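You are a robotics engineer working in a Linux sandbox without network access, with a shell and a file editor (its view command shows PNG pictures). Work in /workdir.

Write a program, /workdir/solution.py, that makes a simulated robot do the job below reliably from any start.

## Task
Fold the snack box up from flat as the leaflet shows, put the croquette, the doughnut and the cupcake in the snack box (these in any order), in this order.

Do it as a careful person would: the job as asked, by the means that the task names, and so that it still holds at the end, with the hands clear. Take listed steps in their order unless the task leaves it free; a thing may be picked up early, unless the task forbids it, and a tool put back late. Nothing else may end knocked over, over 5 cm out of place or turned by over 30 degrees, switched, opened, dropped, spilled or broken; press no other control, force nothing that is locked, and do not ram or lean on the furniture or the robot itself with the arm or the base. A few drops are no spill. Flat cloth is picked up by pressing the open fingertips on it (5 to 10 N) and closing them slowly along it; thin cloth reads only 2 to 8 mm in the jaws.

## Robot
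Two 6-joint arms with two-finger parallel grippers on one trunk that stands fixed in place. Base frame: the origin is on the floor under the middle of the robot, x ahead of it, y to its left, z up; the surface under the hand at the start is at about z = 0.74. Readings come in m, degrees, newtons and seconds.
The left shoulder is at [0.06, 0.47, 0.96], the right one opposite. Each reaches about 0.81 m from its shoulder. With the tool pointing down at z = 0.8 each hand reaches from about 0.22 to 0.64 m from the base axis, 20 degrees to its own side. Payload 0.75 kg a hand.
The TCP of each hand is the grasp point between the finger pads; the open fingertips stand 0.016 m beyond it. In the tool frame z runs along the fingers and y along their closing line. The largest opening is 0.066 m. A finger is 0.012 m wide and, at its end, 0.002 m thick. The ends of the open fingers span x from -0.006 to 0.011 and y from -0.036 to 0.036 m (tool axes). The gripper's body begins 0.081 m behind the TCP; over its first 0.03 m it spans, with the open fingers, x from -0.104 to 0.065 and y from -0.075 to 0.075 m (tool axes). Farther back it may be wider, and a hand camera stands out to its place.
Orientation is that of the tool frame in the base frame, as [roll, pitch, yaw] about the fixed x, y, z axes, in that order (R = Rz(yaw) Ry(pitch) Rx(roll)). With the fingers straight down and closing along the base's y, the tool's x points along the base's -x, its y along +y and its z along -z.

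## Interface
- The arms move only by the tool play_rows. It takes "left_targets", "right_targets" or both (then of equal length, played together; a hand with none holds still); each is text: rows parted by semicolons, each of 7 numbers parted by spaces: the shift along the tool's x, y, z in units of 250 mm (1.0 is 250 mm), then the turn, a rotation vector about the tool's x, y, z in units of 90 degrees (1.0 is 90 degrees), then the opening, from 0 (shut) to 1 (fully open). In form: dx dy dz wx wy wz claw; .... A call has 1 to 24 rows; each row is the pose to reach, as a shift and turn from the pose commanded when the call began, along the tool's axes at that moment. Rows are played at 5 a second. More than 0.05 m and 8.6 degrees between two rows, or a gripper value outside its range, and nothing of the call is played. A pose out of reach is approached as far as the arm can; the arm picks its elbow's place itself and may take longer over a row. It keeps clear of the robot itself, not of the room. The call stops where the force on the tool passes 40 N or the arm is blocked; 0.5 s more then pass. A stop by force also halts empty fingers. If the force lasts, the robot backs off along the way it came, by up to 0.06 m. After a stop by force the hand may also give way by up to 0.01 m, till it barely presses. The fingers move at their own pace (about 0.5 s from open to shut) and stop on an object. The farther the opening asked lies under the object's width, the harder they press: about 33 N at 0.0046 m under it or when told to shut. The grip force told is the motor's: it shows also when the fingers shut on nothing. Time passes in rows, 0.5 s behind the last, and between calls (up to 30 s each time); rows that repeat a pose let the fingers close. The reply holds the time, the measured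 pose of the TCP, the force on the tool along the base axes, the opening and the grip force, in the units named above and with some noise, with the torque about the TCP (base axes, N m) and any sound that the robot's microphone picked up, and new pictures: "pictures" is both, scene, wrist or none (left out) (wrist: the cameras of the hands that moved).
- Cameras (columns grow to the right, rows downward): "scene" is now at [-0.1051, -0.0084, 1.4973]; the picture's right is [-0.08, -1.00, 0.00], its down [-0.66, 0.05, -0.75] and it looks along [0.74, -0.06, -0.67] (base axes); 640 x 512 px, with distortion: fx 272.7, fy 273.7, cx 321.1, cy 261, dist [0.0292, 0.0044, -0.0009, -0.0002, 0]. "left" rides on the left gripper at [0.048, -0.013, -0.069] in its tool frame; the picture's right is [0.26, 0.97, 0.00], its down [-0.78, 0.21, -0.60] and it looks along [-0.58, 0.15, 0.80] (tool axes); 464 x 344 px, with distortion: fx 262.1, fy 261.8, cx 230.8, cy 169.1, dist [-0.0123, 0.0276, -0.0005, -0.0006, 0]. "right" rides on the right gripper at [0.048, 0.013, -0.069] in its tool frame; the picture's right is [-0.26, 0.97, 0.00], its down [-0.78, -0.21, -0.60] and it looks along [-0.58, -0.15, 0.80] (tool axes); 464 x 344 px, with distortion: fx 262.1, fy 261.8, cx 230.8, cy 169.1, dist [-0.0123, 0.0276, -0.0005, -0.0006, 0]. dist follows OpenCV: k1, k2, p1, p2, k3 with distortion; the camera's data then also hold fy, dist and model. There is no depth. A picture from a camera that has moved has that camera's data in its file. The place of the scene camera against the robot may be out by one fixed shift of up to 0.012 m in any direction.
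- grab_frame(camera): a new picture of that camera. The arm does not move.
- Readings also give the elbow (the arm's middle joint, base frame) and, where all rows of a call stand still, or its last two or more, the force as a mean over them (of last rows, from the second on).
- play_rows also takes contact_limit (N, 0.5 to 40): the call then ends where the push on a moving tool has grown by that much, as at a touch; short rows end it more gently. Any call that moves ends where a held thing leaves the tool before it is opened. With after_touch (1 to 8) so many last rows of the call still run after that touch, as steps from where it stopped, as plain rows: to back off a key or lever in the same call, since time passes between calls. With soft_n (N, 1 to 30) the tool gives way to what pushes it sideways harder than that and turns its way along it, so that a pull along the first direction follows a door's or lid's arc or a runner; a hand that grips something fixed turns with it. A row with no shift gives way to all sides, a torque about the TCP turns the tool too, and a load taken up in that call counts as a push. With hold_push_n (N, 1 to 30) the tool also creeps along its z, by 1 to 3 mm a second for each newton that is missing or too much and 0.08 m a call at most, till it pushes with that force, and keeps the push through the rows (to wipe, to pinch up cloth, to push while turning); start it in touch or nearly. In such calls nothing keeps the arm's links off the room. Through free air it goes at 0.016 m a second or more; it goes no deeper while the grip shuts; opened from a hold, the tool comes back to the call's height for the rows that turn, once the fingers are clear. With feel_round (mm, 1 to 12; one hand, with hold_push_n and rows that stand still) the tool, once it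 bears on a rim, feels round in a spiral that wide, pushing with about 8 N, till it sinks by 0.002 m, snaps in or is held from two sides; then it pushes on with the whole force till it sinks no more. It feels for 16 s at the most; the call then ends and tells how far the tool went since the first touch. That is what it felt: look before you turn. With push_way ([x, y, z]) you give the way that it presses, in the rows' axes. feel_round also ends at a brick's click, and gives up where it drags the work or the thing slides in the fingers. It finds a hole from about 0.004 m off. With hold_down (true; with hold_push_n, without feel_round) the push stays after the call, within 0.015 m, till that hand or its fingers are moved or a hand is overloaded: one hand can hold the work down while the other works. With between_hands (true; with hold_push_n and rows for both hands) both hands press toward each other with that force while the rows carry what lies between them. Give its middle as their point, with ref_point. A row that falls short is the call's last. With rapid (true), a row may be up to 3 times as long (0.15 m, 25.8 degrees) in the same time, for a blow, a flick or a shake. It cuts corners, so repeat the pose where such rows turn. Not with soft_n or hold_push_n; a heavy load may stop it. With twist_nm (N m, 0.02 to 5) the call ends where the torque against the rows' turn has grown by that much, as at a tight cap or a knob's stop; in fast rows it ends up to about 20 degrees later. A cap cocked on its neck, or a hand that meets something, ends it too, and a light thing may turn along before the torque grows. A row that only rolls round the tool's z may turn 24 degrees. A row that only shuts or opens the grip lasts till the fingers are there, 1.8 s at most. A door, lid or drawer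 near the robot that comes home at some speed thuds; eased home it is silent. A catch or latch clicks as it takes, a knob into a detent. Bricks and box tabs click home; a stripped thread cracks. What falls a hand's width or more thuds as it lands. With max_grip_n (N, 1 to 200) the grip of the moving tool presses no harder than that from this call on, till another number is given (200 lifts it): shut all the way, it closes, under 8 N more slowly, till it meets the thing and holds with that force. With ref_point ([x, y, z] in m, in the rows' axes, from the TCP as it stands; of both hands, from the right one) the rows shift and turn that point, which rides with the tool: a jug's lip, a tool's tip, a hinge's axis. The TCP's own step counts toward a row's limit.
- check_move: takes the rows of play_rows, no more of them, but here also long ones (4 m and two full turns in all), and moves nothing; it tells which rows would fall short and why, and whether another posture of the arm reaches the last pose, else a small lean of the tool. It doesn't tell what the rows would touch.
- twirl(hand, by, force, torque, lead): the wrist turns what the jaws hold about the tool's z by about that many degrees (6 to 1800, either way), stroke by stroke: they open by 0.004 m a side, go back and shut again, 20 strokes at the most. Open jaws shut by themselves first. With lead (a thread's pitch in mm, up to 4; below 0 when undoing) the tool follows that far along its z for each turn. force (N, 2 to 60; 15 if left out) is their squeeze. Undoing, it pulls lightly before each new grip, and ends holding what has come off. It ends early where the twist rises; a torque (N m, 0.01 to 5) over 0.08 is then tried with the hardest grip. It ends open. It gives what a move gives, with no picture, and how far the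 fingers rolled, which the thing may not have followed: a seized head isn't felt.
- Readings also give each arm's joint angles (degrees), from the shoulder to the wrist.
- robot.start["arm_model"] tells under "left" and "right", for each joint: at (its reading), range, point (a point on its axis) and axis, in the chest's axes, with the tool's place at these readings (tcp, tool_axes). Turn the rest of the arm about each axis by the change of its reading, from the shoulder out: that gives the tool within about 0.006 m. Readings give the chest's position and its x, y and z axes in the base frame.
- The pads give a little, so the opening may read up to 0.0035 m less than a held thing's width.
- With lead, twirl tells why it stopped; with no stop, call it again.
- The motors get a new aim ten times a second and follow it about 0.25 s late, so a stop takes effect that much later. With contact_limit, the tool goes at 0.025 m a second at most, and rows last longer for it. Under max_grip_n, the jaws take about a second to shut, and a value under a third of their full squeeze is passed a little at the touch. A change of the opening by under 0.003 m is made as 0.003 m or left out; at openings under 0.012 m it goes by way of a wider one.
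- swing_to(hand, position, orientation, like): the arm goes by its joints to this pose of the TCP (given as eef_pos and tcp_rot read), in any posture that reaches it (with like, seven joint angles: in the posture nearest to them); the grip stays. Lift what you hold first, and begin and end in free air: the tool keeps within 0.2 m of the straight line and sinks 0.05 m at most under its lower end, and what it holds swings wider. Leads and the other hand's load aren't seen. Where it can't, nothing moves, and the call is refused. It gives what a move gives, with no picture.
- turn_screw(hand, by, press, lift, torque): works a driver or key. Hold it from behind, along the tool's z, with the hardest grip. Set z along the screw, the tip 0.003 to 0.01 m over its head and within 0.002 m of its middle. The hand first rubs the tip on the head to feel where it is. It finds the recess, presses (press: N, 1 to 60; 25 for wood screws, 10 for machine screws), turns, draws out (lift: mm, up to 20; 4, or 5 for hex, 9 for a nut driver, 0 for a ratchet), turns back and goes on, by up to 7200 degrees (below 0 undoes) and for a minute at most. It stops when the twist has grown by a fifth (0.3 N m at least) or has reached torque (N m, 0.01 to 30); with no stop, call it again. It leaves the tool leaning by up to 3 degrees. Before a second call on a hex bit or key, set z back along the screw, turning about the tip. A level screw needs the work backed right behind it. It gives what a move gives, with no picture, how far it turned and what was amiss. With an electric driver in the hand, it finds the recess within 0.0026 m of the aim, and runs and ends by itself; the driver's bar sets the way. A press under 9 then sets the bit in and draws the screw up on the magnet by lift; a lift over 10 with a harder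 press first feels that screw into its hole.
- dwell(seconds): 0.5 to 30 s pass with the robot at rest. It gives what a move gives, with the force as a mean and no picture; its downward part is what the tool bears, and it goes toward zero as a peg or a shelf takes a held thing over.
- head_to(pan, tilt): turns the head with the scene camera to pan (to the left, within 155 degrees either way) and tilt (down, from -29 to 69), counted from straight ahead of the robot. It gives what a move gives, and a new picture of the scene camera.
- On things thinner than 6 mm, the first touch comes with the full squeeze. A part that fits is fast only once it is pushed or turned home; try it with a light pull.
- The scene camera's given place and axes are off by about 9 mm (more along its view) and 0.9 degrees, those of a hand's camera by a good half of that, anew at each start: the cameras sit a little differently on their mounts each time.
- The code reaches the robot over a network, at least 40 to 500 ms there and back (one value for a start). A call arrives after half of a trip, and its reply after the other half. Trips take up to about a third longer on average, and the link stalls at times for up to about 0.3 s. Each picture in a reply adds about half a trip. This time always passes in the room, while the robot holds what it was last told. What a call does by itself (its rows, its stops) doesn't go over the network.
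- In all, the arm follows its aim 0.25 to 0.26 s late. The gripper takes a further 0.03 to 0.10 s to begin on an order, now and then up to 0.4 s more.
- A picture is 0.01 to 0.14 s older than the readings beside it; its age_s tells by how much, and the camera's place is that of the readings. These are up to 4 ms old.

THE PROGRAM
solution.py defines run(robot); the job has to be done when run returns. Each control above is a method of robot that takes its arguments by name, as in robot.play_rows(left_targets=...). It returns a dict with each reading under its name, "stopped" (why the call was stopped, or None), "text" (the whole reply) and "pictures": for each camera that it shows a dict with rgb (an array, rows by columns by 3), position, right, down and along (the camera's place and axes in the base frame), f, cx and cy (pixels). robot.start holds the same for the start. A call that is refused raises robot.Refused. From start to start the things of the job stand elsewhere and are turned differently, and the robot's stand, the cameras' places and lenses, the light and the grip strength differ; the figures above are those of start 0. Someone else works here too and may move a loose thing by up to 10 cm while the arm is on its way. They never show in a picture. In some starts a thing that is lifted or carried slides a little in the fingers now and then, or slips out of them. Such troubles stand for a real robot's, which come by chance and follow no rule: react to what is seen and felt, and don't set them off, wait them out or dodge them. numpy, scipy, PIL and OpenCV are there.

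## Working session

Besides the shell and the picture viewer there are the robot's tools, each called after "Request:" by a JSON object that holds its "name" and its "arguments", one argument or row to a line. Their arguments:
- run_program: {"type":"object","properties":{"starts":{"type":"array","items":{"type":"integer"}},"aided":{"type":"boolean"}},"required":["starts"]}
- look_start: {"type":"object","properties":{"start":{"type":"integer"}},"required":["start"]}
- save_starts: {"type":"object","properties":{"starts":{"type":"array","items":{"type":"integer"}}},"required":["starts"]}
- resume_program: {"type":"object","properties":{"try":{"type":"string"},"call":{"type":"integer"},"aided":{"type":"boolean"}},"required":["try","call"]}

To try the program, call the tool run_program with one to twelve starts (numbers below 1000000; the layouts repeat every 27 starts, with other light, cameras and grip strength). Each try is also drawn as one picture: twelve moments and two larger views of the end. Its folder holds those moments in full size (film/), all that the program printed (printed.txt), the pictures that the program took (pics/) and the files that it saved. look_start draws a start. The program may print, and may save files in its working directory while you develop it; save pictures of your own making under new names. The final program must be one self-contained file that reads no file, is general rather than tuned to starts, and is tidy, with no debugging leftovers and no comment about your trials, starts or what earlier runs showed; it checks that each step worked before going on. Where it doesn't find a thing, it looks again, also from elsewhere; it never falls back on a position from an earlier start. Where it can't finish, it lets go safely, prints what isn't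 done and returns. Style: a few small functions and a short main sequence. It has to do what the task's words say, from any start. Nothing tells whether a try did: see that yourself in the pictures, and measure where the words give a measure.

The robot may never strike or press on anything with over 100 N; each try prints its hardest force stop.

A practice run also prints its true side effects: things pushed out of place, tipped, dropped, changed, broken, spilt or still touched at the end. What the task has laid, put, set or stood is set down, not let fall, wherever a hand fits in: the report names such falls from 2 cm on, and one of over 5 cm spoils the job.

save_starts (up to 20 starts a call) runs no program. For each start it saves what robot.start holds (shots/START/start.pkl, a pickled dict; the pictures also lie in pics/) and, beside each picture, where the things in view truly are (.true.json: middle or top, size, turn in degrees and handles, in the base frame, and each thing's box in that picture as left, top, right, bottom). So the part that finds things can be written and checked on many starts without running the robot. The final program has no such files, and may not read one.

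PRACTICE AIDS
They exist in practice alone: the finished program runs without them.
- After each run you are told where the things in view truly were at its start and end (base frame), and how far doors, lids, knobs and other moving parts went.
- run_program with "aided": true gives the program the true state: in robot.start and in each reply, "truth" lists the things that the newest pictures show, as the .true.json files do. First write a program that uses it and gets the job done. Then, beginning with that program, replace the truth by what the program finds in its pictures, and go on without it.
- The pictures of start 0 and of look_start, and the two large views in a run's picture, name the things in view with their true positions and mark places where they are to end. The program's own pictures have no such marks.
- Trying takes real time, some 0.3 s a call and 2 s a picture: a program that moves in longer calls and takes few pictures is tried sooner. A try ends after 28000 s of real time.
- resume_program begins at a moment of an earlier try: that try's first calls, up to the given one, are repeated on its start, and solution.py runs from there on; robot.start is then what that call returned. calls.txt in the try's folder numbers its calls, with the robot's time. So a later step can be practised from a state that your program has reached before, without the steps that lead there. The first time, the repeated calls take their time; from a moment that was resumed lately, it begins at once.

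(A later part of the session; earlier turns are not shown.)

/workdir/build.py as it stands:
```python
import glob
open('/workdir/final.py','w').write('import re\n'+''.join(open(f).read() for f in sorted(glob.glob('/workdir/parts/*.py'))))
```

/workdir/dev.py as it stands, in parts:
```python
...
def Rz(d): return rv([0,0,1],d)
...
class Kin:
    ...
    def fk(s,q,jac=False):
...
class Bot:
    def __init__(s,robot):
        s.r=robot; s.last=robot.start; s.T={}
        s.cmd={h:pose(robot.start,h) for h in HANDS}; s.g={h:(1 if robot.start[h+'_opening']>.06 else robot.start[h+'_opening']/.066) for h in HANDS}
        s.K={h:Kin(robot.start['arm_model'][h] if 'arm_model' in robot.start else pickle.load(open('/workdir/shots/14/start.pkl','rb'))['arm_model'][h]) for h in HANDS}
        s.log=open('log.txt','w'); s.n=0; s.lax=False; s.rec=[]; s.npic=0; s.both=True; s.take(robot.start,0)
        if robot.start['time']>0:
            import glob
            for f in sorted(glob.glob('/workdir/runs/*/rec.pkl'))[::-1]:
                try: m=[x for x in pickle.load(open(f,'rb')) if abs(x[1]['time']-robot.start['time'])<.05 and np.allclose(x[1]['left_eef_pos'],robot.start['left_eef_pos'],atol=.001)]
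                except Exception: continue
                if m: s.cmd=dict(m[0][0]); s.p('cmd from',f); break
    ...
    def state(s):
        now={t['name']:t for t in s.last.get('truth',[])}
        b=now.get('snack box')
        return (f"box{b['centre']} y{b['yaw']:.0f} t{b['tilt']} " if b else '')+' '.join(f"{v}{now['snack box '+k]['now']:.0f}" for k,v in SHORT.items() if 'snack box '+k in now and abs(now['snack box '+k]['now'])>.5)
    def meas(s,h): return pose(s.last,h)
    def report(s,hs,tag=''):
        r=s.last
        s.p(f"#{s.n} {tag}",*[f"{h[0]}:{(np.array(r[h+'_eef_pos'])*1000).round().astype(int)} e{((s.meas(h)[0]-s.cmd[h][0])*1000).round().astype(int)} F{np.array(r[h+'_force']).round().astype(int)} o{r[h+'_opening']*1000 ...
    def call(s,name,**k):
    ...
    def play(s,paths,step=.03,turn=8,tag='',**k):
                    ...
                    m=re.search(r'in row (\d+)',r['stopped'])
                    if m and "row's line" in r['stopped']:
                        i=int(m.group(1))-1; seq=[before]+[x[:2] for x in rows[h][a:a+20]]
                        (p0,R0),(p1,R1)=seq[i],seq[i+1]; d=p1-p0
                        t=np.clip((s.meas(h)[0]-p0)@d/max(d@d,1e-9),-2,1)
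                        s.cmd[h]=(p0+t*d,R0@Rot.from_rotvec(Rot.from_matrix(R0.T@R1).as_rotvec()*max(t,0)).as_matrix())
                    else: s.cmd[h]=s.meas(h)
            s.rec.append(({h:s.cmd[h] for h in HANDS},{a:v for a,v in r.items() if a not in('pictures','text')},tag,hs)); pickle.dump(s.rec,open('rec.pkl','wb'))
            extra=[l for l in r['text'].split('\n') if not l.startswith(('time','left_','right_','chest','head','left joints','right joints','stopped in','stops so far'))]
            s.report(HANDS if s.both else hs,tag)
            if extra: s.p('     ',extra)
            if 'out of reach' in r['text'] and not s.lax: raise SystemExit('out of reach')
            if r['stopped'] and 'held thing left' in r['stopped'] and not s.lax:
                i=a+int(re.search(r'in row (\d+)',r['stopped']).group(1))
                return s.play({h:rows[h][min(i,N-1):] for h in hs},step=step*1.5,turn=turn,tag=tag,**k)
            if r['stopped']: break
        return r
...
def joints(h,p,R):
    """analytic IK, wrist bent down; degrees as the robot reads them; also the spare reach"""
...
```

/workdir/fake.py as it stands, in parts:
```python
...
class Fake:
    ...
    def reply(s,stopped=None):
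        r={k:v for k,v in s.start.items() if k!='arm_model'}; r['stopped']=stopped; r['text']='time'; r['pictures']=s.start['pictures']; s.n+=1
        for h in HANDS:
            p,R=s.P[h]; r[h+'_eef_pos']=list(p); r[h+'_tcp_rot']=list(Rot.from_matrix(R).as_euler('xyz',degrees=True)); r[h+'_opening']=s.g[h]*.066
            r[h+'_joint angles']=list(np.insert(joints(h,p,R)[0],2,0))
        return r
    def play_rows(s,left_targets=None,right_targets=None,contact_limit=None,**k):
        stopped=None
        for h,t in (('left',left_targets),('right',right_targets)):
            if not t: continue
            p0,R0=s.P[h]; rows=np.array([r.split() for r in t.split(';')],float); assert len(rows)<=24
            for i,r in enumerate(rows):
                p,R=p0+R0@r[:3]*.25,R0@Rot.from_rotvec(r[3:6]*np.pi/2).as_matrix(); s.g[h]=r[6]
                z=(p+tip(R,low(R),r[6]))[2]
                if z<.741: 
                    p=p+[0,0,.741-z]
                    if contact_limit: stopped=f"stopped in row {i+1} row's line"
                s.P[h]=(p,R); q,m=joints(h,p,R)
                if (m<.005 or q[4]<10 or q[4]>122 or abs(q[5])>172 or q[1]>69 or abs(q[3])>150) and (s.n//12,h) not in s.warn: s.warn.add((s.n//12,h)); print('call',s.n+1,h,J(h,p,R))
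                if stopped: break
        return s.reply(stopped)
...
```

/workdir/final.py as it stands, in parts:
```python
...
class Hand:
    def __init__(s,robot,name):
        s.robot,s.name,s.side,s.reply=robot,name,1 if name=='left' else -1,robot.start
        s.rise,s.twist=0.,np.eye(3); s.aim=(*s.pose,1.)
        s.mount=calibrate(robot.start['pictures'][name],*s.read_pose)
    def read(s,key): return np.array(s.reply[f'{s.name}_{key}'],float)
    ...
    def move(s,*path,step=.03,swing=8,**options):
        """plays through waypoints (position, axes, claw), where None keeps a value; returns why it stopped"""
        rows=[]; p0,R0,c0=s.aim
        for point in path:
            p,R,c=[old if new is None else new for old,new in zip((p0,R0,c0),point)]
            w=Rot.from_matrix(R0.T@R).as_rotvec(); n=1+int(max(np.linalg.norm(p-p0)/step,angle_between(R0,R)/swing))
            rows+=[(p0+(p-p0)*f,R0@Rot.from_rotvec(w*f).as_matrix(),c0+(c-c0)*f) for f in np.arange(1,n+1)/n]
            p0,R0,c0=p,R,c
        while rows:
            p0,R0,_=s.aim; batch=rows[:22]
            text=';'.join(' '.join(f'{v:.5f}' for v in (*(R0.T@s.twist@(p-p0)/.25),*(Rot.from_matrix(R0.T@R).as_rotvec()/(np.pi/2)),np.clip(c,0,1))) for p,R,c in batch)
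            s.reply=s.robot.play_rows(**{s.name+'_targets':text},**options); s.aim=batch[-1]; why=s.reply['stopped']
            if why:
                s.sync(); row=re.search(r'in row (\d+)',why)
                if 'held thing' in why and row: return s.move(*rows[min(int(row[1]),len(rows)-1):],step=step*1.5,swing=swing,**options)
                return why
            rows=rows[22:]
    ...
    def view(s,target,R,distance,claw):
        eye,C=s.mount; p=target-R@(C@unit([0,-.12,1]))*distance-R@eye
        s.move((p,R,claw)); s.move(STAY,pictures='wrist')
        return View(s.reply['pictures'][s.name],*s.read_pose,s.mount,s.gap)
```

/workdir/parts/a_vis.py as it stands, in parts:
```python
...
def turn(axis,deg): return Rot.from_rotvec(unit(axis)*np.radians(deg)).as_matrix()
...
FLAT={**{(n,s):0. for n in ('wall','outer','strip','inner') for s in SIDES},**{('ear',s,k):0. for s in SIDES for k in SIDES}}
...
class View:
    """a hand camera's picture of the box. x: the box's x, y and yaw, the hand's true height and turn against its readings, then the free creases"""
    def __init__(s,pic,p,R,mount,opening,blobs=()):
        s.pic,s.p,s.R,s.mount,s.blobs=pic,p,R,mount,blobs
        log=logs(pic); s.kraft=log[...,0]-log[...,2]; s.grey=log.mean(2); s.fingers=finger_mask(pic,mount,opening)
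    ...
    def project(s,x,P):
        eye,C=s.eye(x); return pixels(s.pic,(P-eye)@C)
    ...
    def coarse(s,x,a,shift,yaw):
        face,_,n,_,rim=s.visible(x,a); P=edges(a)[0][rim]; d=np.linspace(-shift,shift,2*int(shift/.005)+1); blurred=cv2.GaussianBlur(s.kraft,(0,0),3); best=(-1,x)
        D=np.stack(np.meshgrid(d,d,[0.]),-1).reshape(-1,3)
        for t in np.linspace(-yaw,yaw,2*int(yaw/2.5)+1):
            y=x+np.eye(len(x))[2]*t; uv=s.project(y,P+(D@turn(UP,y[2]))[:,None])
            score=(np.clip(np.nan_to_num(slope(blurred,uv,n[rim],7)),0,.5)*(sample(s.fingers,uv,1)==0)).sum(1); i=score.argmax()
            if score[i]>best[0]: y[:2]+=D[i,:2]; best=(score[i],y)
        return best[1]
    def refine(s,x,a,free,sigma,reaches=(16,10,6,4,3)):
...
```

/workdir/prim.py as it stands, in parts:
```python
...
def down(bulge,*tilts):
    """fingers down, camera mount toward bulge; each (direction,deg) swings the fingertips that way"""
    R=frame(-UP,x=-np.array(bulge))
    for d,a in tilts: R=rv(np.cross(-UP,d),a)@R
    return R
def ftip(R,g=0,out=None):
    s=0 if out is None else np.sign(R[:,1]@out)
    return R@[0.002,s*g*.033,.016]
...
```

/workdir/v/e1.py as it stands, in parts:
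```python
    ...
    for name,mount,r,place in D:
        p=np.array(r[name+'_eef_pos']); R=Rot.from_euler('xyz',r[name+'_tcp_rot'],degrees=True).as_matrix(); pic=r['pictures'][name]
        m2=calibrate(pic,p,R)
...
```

View /workdir/v/a.png

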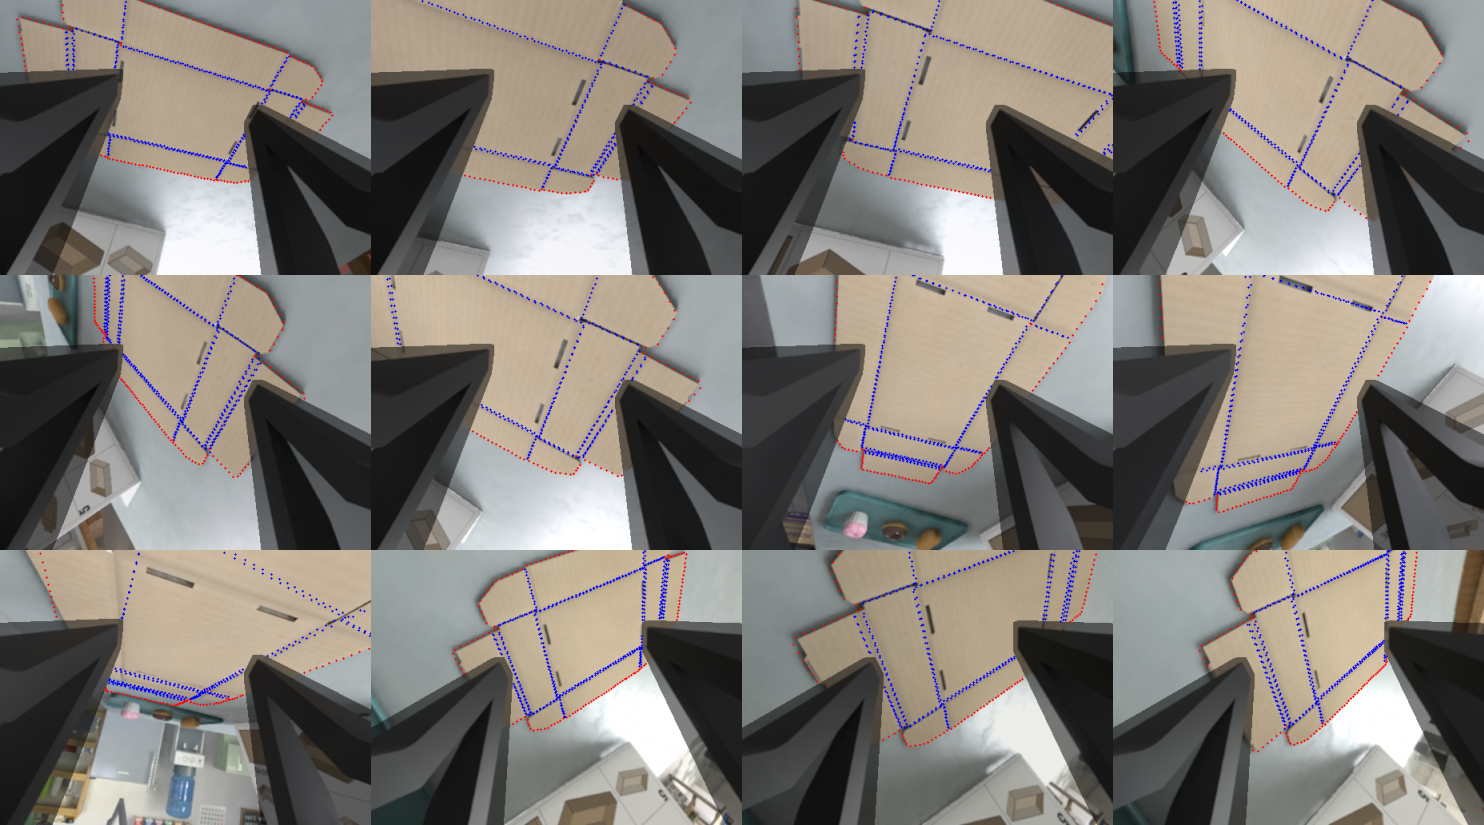

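```bash
cd /workdir && cat > v/e2.py <<'E'
import sys; sys.path.insert(0,'/workdir')
from dev import *
np.set_printoptions(precision=1,suppress=True,linewidth=200,formatter={'float':lambda v:'%5.1f'%v})
O=pickle.load(open('v/err.pkl','rb')); st=pickle.load(open('shots/6/start.pkl','rb'))
for (s,name),D in O.items():
    K=Kin(st['arm_model'][name]); print(s,name); qp=None
    for i,(q,p,R,pt,Rt,m) in enumerate(D):
        q=q[K.i]; Jm=K.fk(q,True)[2]; e=np.r_[pt-p,Rot.from_matrix(Rt@R.T).as_rotvec()]
        dq=np.degrees(np.linalg.solve(Jm,e))
        if not(name=='left' and i==11): print(' ',''.join('+' if d>1 else '-' if d<-1 else '0' for d in (q-qp if qp is not None else q*0)),dq,(pt-p)*1e3)
        qp=q
E
python3 v/e2.py
```

```text
6 left
  000000 [  0.1  -1.0   2.0  -0.2  -1.6  -0.7] [ -2.5   3.2  -2.2]
  --+0-- [  0.3   0.6  -1.4   0.0   1.3   0.6] [  0.2  -3.9   1.3]
  ++-0++ [ -0.2  -0.3   0.3   0.1   0.3  -1.2] [  0.3   2.8   1.3]
  --++-- [  0.4  -0.5   1.0   3.4  -1.7  -2.8] [  1.3  -3.2   1.3]
  -0+++- [  0.3  -0.9   1.1   3.5  -1.0  -2.6] [  2.8  -2.9   3.6]
  ++---+ [  1.0  -0.5  -0.1  -0.9  -0.6   2.1] [ -0.7  -4.4   2.9]
  ++--+- [ -0.2   0.6  -1.6   1.1   1.5  -0.9] [  0.8  -3.9   3.2]
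  -+-00- [ -1.3  -0.8   1.2   2.2  -0.8  -2.8] [ -0.2   4.5   0.6]
  -+-00- [ -1.0   0.4  -1.1   2.3   1.3  -2.2] [  1.9   0.7   1.6]
  +-+--+ [ -1.8  -1.7   2.3   0.5  -1.7  -1.8] [  2.5  12.8   0.8]
  -+-++- [ -1.4  -0.8   1.3   2.1  -0.4  -2.6] [  1.6   4.7   2.9]
  +---++ [ -1.0  -0.7   1.1   1.9  -0.8  -2.1] [ -1.1   2.8   0.4]
  ++-0++ [  0.2  -0.9   1.9  -0.3  -1.5  -0.6] [ -2.9   2.7  -2.1]
6 right
  000000 [  1.5   0.1   0.2  -2.2  -2.2   2.7] [ -2.6   4.5  -2.3]
  -+-+-- [  1.4  -0.1   0.3  -1.8  -2.4   2.7] [ -2.5   4.5  -1.7]
  --+++- [  1.2  -0.6   0.1  -1.6  -1.9   2.8] [ -3.9   1.9  -0.6]
  ++--++ [  0.1  -0.2  -0.9   0.1   0.7   0.9] [  0.8   3.5   6.0]
  ++--+- [  0.7   0.7  -1.5  -1.2   0.1   1.7] [  1.7   6.3   1.2]
  --++-- [  0.2   0.3  -0.7  -1.4   0.1   1.7] [  1.0   1.9  -0.2]
  +---++ [  0.6   0.0  -0.6  -1.4  -0.3   2.0] [  1.1   3.7   1.8]
  +-++-+ [  1.5   0.0   0.3  -2.2  -2.3   2.7] [ -2.5   4.6  -2.2]
33 left
  000000 [ -0.0  -0.6   1.4   0.2  -0.9  -0.8] [ -2.3   3.3  -2.5]
  --+0-- [  0.1   1.2  -2.5   0.6   2.9   0.3] [  0.7  -4.5   2.0]
  ++-0++ [ -0.3   0.1  -0.2   0.3   0.8  -1.1] [ -0.1   2.4   0.2]
  --++-- [  0.4  -0.1   0.5   2.6  -1.2  -2.3] [  1.5  -3.1   0.6]
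  -0+++- [  0.4  -0.6   0.6   2.7  -0.8  -1.8] [  3.5  -3.2   3.1]
  ++---+ [  0.9  -0.2  -0.6  -1.4   0.2   2.4] [ -0.7  -4.2   2.6]
  ++--+- [ -0.2   0.8  -1.9   0.9   2.2  -0.9] [  0.9  -2.9   2.9]
  -+-0+- [ -1.1  -0.6   0.9   1.5  -0.3  -2.2] [  0.0   4.6   0.7]
  -+-0+- [ -1.1   0.8  -1.2   1.9   1.0  -2.4] [  3.5   0.9  -1.2]
  +-+--+ [ -1.5  -1.3   1.7   0.4  -0.7  -1.4] [  2.7  12.4   0.8]
  -+-++- [ -1.2  -0.8   1.3   1.5  -0.2  -2.4] [  1.4   5.2   2.9]
  +---++ [ -0.6  -0.4   0.6   1.2  -0.3  -1.4] [ -0.8   2.0   0.4]
  ++-0++ [ -0.0  -0.7   1.5   0.2  -0.9  -0.8] [ -2.5   3.4  -2.4]
33 right
  000000 [  1.3   0.1  -0.2  -2.5  -1.5   3.0] [ -1.8   4.2  -0.9]
  -+-+-- [  1.2  -0.1  -0.6  -3.5  -0.9   4.4] [ -2.0   3.9   0.9]
  --+++- [  1.1  -0.6  -0.1  -2.3  -1.7   3.6] [ -3.3   1.3  -0.4]
  ++--++ [ -0.5   0.0  -1.8   0.8   2.4  -0.0] [  2.7   2.8   8.2]
  0+--+- [  0.8   0.9  -1.8  -1.4   0.3   1.8] [  1.8   7.0   1.5]
  --++-- [  0.5   0.3  -0.6  -1.3  -0.4   1.6] [  0.6   2.7  -0.7]
  +---++ [  0.6  -0.0  -0.7  -1.6   0.2   2.1] [  1.4   2.7   2.6]
  +-++-+ [  1.3   0.1  -0.2  -2.4  -1.5   2.9] [ -1.7   4.1  -1.1]
60 left
  000000 [ -0.2  -0.7   1.6   0.5  -1.2  -1.2] [ -1.7   3.3  -2.4]
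  --+0-- [ -0.1   0.9  -1.8   0.9   1.9  -0.1] [  1.0  -3.4   1.5]
  ++-0++ [ -1.0  -0.7   0.7   1.5   0.5  -2.5] [  2.0   5.9   2.9]
  --++-- [  0.1   0.0   0.8   3.7  -1.1  -3.6] [  1.4  -2.9  -0.0]
  -0+++- [  0.1  -0.3   0.6   2.9  -0.3  -2.3] [  3.4  -2.9   3.1]
  ++---+ [  0.5  -0.1  -0.5  -0.2   0.3   1.1] [ -0.2  -3.6   2.6]
  ++--+- [ -0.4   0.7  -1.7   1.3   1.9  -1.1] [  0.8  -2.5   2.3]
  -0-00- [ -0.7   0.0  -0.1   1.5   0.5  -1.6] [ -0.1   1.4   0.1]
  -+-00- [ -0.9   0.7  -1.4   1.8   1.9  -2.0] [  1.9   1.4   1.2]
  +-+--+ [ -1.3  -0.9   1.1   1.2  -0.2  -2.1] [  2.5  10.3   0.7]
  -+-++- [ -1.2  -0.1   0.2   1.7   0.6  -2.3] [  1.7   4.2   2.6]
  +---++ [ -0.8  -0.1   0.2   1.5   0.3  -1.8] [ -0.5   2.2   0.2]
  ++-0++ [ -0.2  -0.5   1.3   0.5  -0.9  -1.1] [ -1.8   2.5  -2.1]
60 right
  000000 [  0.9   0.4  -0.4  -1.4  -0.8   1.7] [ -1.4   4.2  -1.5]
  -+-+-- [  1.0   0.3  -0.7  -2.0  -0.6   2.6] [ -1.9   4.5  -0.8]
  --+++- [  0.6  -0.2  -0.6  -3.4  -0.6   4.4] [ -2.7   1.4  -0.2]
  ++--++ [ -0.7   0.2  -2.0   1.6   2.7  -0.7] [  2.5   3.0   8.1]
  0+--+- [  0.9   1.6  -3.1  -1.6   1.7   2.0] [  2.1   7.2   1.6]
  --++-- [ -1.4  -2.2   5.5   3.8  -2.1  -5.4] [ -5.7 -21.5  -4.6]
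  +---++ [  0.7  -0.1  -0.6  -2.5   0.2   2.7] [  0.7   1.5   1.7]
  +-++-+ [  0.8   0.5  -0.6  -1.5  -0.5   1.8] [ -1.0   4.3  -1.3]
```

```bash
cd /workdir && cat > v/k1.py <<'E'
import sys; sys.path.insert(0,'/workdir')
from prim import *
import glob
def lay(n):
    for f in glob.glob(f'/workdir/shots/{n}/pics/*.true.json'):
        for t in json.load(open(f))['things']:
            if t['name']=='snack box': return t['centre'][0],t['centre'][1],t['yaw']%180-90
def chk(cx,cy,yaw,s,ts):
    v=Rz(yaw)@X; u=Rz(yaw)@Y; c=np.array([cx,cy,.74]); o=s*v; Q=[]
    for t in ts:
        R=down(-u,(-o,t)); p=c+o*.054-ftip(R,1,-o); q,m=joints('left',p,R); Q.append([*q,m*1e3])
    Q=np.array(Q); return f"J2<{Q[:,1].max():.0f} J4<{Q[:,2].max():.0f} J5 {Q[:,3].min():.0f}..{Q[:,3].max():.0f} J6 {Q[:,4].min():.0f}..{Q[:,4].max():.0f} J7 {Q[:,5].min():.0f}..{Q[:,5].max():.0f} sp{Q[:,6].min():.0f}"
if __name__=='__main__':
  for n in (0,4,5,7,11,12,15,19,21,23,24,3,16):
    x,y,yaw=lay(n); print(n,x,y,yaw)
    for cy in (.2,.28): print('   ',cy,'far',chk(x,cy,yaw,1,np.arange(-32,8,4)),'| near',chk(x,cy,yaw,-1,np.arange(-32,8,4)))
E
python3 v/k1.py
```

```text
0 0.482 0.097 -46.0
    0.2 far J2<72 J4<90 J5 -1..24 J6 18..85 J7 -125..-101 sp6 | near J2<53 J4<108 J5 -7..2 J6 36..91 J7 -108..-101 sp73
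    0.28 far J2<57 J4<100 J5 -1..44 J6 17..70 J7 -153..-107 sp48 | near J2<46 J4<116 J5 -11..3 J6 32..82 J7 -120..-106 sp113
4 0.435 0.036 43.0
    0.2 far J2<45 J4<93 J5 -43..4 J6 48..55 J7 -26..22 sp112 | near J2<43 J4<94 J5 -5..35 J6 48..63 J7 -36..5 sp134
    0.28 far J2<40 J4<105 J5 -50..4 J6 40..51 J7 -35..23 sp139 | near J2<38 J4<109 J5 -6..33 J6 39..62 J7 -45..-1 sp171
5 0.481 0.195 -4.0
    0.2 far J2<67 J4<89 J5 -39..2 J6 26..81 J7 -66..-27 sp13 | near J2<52 J4<105 J5 -4..14 J6 38..88 J7 -67..-51 sp76
    0.28 far J2<57 J4<100 J5 -43..1 J6 17..70 J7 -74..-29 sp47 | near J2<46 J4<116 J5 -3..10 J6 32..83 J7 -75..-61 sp112
7 0.327 0.101 -41.0
    0.2 far J2<43 J4<121 J5 -107..0 J6 3..55 J7 -87..21 sp124 | near J2<35 J4<137 J5 -1..2 J6 21..72 J7 -87..-83 sp193
    0.28 far J2<35 J4<133 J5 -0..157 J6 3..48 J7 -115..161 sp177 | near J2<29 J4<147 J5 -3..2 J6 15..65 J7 -100..-93 sp246
11 0.377 0.148 34.0
    0.2 far J2<39 J4<106 J5 -49..5 J6 41..49 J7 -31..26 sp150 | near J2<37 J4<108 J5 -6..36 J6 40..59 J7 -43..3 sp177
    0.28 far J2<35 J4<118 J5 -59..4 J6 32..46 J7 -41..30 sp181 | near J2<32 J4<123 J5 -7..33 J6 32..58 J7 -53..-3 sp219
12 0.386 0.219 36.0
    0.2 far J2<40 J4<104 J5 -47..5 J6 42..50 J7 -30..26 sp145 | near J2<38 J4<106 J5 -6..36 J6 41..59 J7 -42..4 sp171
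    0.28 far J2<35 J4<116 J5 -57..4 J6 34..46 J7 -39..29 sp176 | near J2<33 J4<120 J5 -7..33 J6 33..58 J7 -51..-2 sp212
15 0.344 0.155 -52.0
    0.2 far J2<44 J4<118 J5 -1..79 J6 5..57 J7 -176..-96 sp113 | near J2<36 J4<134 J5 -4..2 J6 22..73 J7 -103..-95 sp182
    0.28 far J2<37 J4<130 J5 -1..111 J6 9..49 J7 -147..178 sp167 | near J2<30 J4<143 J5 -9..6 J6 18..65 J7 -121..-100 sp233
19 0.494 0.197 10.0
    0.2 far J2<67 J4<84 J5 -41..2 J6 34..80 J7 -55..-14 sp14 | near J2<54 J4<98 J5 -5..20 J6 43..86 J7 -56..-36 sp69
    0.28 far J2<58 J4<96 J5 -47..2 J6 25..71 J7 -63..-14 sp43 | near J2<47 J4<110 J5 -5..16 J6 36..82 J7 -65..-44 sp103
21 0.321 0.117 11.0
    0.2 far J2<37 J4<118 J5 -62..4 J6 30..48 J7 -47..25 sp165 | near J2<33 J4<125 J5 -8..29 J6 30..61 J7 -56..-11 sp210
    0.28 far J2<32 J4<131 J5 -81..3 J6 22..43 J7 -56..37 sp205 | near J2<28 J4<139 J5 -10..25 J6 22..58 J7 -65..-17 sp258
23 0.42 0.091 40.0
    0.2 far J2<43 J4<96 J5 -44..4 J6 46..54 J7 -28..22 sp121 | near J2<41 J4<98 J5 -6..35 J6 45..62 J7 -38..4 sp145
    0.28 far J2<39 J4<109 J5 -52..4 J6 38..50 J7 -37..24 sp149 | near J2<36 J4<113 J5 -7..33 J6 37..61 J7 -48..-3 sp183
24 0.353 0.184 -50.0
    0.2 far J2<45 J4<117 J5 -0..67 J6 4..58 J7 -164..-95 sp106 | near J2<37 J4<132 J5 -4..2 J6 23..74 J7 -101..-95 sp175
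    0.28 far J2<38 J4<128 J5 -1..109 J6 9..50 J7 -175..145 sp159 | near J2<31 J4<142 J5 -9..5 J6 18..67 J7 -118..-100 sp226
3 0.355 0.102 -21.0
    0.2 far J2<45 J4<116 J5 -71..1 J6 13..58 J7 -73..1 sp109 | near J2<37 J4<130 J5 -5..11 J6 25..73 J7 -76..-57 sp174
    0.28 far J2<38 J4<127 J5 -118..1 J6 7..51 J7 -81..40 sp154 | near J2<32 J4<142 J5 -4..6 J6 18..67 J7 -83..-70 sp222
16 0.371 0.198 -6.0
    0.2 far J2<46 J4<112 J5 -63..2 J6 21..58 J7 -63..5 sp106 | near J2<38 J4<124 J5 -6..18 J6 29..72 J7 -67..-40 sp166
    0.28 far J2<39 J4<124 J5 -87..2 J6 14..52 J7 -71..21 sp147 | near J2<33 J4<137 J5 -6..13 J6 22..68 J7 -75..-49 sp211
```

```bash
cd /workdir
cat > harness.py <<'E'
import sys,os,glob,pickle,inspect,re,time,traceback
sys.path.insert(0,'/workdir')
import numpy as np, final as S
np.set_printoptions(precision=1,suppress=True,linewidth=200)
def truth_creases(truth,far):
    T={t['name']:t for t in truth}; b=T.get('snack box')
    if not b: return None,{}
    ax=S.turn(S.UP,b['yaw'])@S.Y; g=1 if ax@far>0 else -1; a={}
    for n,t in T.items():
        if 'now' not in t: continue
        w=n.split()[2:]; s=g if 'back' in w else -g; k=g if 'left' in w else -g
        a[('ear',s,k) if 'ear' in w else ('outer',k) if 'outer' in w else ('inner',k) if 'inner' in w else ('strip',k) if 'top' in w else ('wall',s)]=t['now']
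    return b,a
def short(key): return {'wall':'','ear':'e','outer':'o','strip':'s','inner':'i'}[key[0]]+(('F' if key[1]>0 else 'N') if key[0] in('wall','ear') else '')+('' if key[0]=='wall' else 'l' if key[-1]>0 else 'r')
def cre(a,least=1.5): return ' '.join(f'{short(k)}{a[k]:.0f}' for k in S.FLAT if k in a and abs(a[k])>least)
class Proxy:
    def __init__(s,robot):
        s.r=robot; s.start=robot.start; s.Refused=robot.Refused; s.n=0; s.log=open('log.txt','w'); s.out=open('out.txt','w'); s.last=robot.start; s.truth=robot.start.get('truth',[]); s.box=None; s.fn=''; s.nl=0
    def p(s,*a): print(*a,file=s.out,flush=True); print('>>',*a,file=s.log,flush=True)
    def state(s):
        b,a=truth_creases(s.truth,s.box.far if s.box else S.X)
        return '' if not b else f"[{b['centre'][0]*1e3:.0f} {b['centre'][1]*1e3:.0f} y{b['yaw']%180-90:.0f}"+(f" t{b['tilt']}" if b['tilt'] else '')+f"] {cre(a)}"
    def __getattr__(s,name):
        def f(**k):
            r=getattr(s.r,name)(**k); s.n+=1; s.last={**s.last,**r}; s.truth=r.get('truth',s.truth)
            st=[f'{x.function}:{x.lineno}' if i==0 else x.function for i,x in enumerate(x for x in inspect.stack(0) if x.filename.endswith('final.py') and x.function not in('move','shift','wait'))]
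            line=f"#{s.n} {s.last['time']:.0f}s {'<'.join(st[:2])}"
            for h in ('left','right'):
                if h+'_targets' in k or name=='dwell' or k.get('hand')==h:
                    p=np.array(r[h+'_eef_pos'])-[0,0,.74]; line+=f" {h[0]}{(p*1e3).round().astype(int)} F{np.array(r[h+'_force']).round().astype(int)} o{r[h+'_opening']*1e3:.0f} g{r[h+'_grip_force']:.0f}"
            why=r['stopped'] or ''; why='touch' if 'as much as was asked' in why else why[:70]
            extra=[l[:110] for l in r['text'].split('\n') if not l.startswith(('time','left_','right_','chest','head','left joints','right joints','stopped in','stops so far','truth')) and l.strip() and name=='play_rows']
            line=re.sub(' +',' ',f"{line} {s.state()} {why} {' '.join(extra)}")
            print(line,file=s.log,flush=True)
            if extra or (why and why!='touch'): print(' !',line,file=s.out,flush=True)
            return r
        return f
def start(robot,steps,use_truth=(),begin=None,until=None):
    """steps: list of (name, function(W)); W is a dict of the program's state"""
    P=Proxy(robot); W={}; names=[n for n,_ in steps]; first=0
    if robot.start['time']>0:
        for f in sorted(glob.glob('/workdir/runs/*/ck_*.pkl'))[::-1]:
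            c=pickle.load(open(f,'rb'))
            if abs(c['time']-robot.start['time'])<.05 and np.allclose(c['pos'],robot.start['left_eef_pos'],atol=.002): break
        else: raise SystemExit('no checkpoint')
        W=c['W']; P.n=c['n']; first=names.index(begin) if begin else names.index(c['after'])+1; P.box=W.get('box')
        for v in W.values():
            if isinstance(v,S.Hand): v.robot=P
    W['robot']=P; fit=S.fit_box
    def spy(view,box,free,*a,**k):
        b,true=truth_creases(P.truth,box.far); P.box=box
        before=(box.place.copy(),dict(box.creases))
        pickle.dump(dict(pic=view.pic,p=view.p,R=view.R,mount=view.mount,opening=view.opening,blobs=view.blobs,place=before[0],creases=before[1],free=free,true=true,b=b,args=(a,k)),open(f'look{P.n:03d}.pkl','wb'))
        box.creases.update({k:v for k,v in true.items() if k[0] in use_truth})
        t=time.process_time(); r=fit(view,box,[f for f in free if f[0] not in use_truth],*a,**k); x=r[0]
        d='' if not b else f"d{(x[:2]-b['centre'][:2])*1e3} y{x[2]-(b['yaw']%180-90):.1f}"
        P.p(re.sub(' +',' ',f" look#{P.n} {d} dz{x[3]*1e3:.1f} w{x[4:7]} q{r[-1]:.2f} "+' '.join(f"{short(f)}{r[1][f]:.0f}/{true.get(f,np.nan):.0f}" for f in free if f[0] not in use_truth)))
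        return r
    S.fit_box=spy; S.say=P.p
    for name,f in steps[first:]:
        try: f(W)
        except S.Failed as e: P.p('FAILED',name,e,P.state()); break
        except Exception: P.p('CRASH',name,traceback.format_exc()[-600:]); break
        P.box=W.get('box'); P.p(f"== {name} #{P.n} {P.last['time']:.0f}s {P.state()}")
        hands=[v for v in W.values() if isinstance(v,S.Hand)]; replies=[h.reply for h in hands]
        for h in hands: h.robot=None; h.reply={k:v for k,v in h.reply.items() if k!='pictures'}
        pickle.dump(dict(W={k:v for k,v in W.items() if k!='robot'},n=P.n,time=P.last['time'],pos=P.last['left_eef_pos'],after=name),open(f'ck_{P.n:03d}.pkl','wb'))
        for h,r in zip(hands,replies): h.robot=P; h.reply=r
        if name==until: break
E
cat > o.sh <<'E'
n=$(ls /workdir/runs | tail -1 | cut -c1-3); for d in /workdir/runs/${1:-$n}_*; do echo $d; cat $d/out.txt | cut -c1-260; done
E
sed -i 's/s.pic,s.p,s.R,s.mount,s.blobs=pic,p,R,mount,blobs/s.pic,s.p,s.R,s.mount,s.opening,s.blobs=pic,p,R,mount,opening,blobs/' parts/a_vis.py
python3 - <<'E'
import sys; sys.path.insert(0,'/workdir')
from final import *
import pickle
D=pickle.load(open('runs/059_start6/D.pkl','rb')); ims=[]
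for i in (1,7,15):
    name,mount,r,place=D[i]
    p=np.array(r[name+'_eef_pos']); R=Rot.from_euler('xyz',r[name+'_tcp_rot'],degrees=True).as_matrix(); pic=r['pictures'][name]
    v=View(pic,p,R,mount,.066); x=v.coarse(np.r_[place,0,0,0,0],FLAT,.03,5); x,sp,q=v.refine(x,FLAT,[],np.array([.02,.02,10,.01,4,4,.01]))
    k=-1 if name=='right' else 1
    gy,gx=np.meshgrid(np.arange(.06,.21,.00025)*k,np.arange(-.08,.08,.00025),indexing='ij'); uv=v.project(x,np.dstack([gx,gy,gx*0+.003]))
    im=cv2.remap(pic['rgb'][...,::-1].copy(),uv.astype('f4'),None,cv2.INTER_CUBIC)
    for t in range(-80,81,10): cv2.line(im,((t+80)*4,0),((t+80)*4,8 if t%50 else 16),(0,0,255),1)
    for t in range(60,210,10): cv2.line(im,(0,(t-60)*4),(8 if t%50 else 16,(t-60)*4),(0,0,255),1)
    ims.append(im)
cv2.imwrite('v/a.png',np.hstack(ims[::2]))
E
```

```text
(no output)
```

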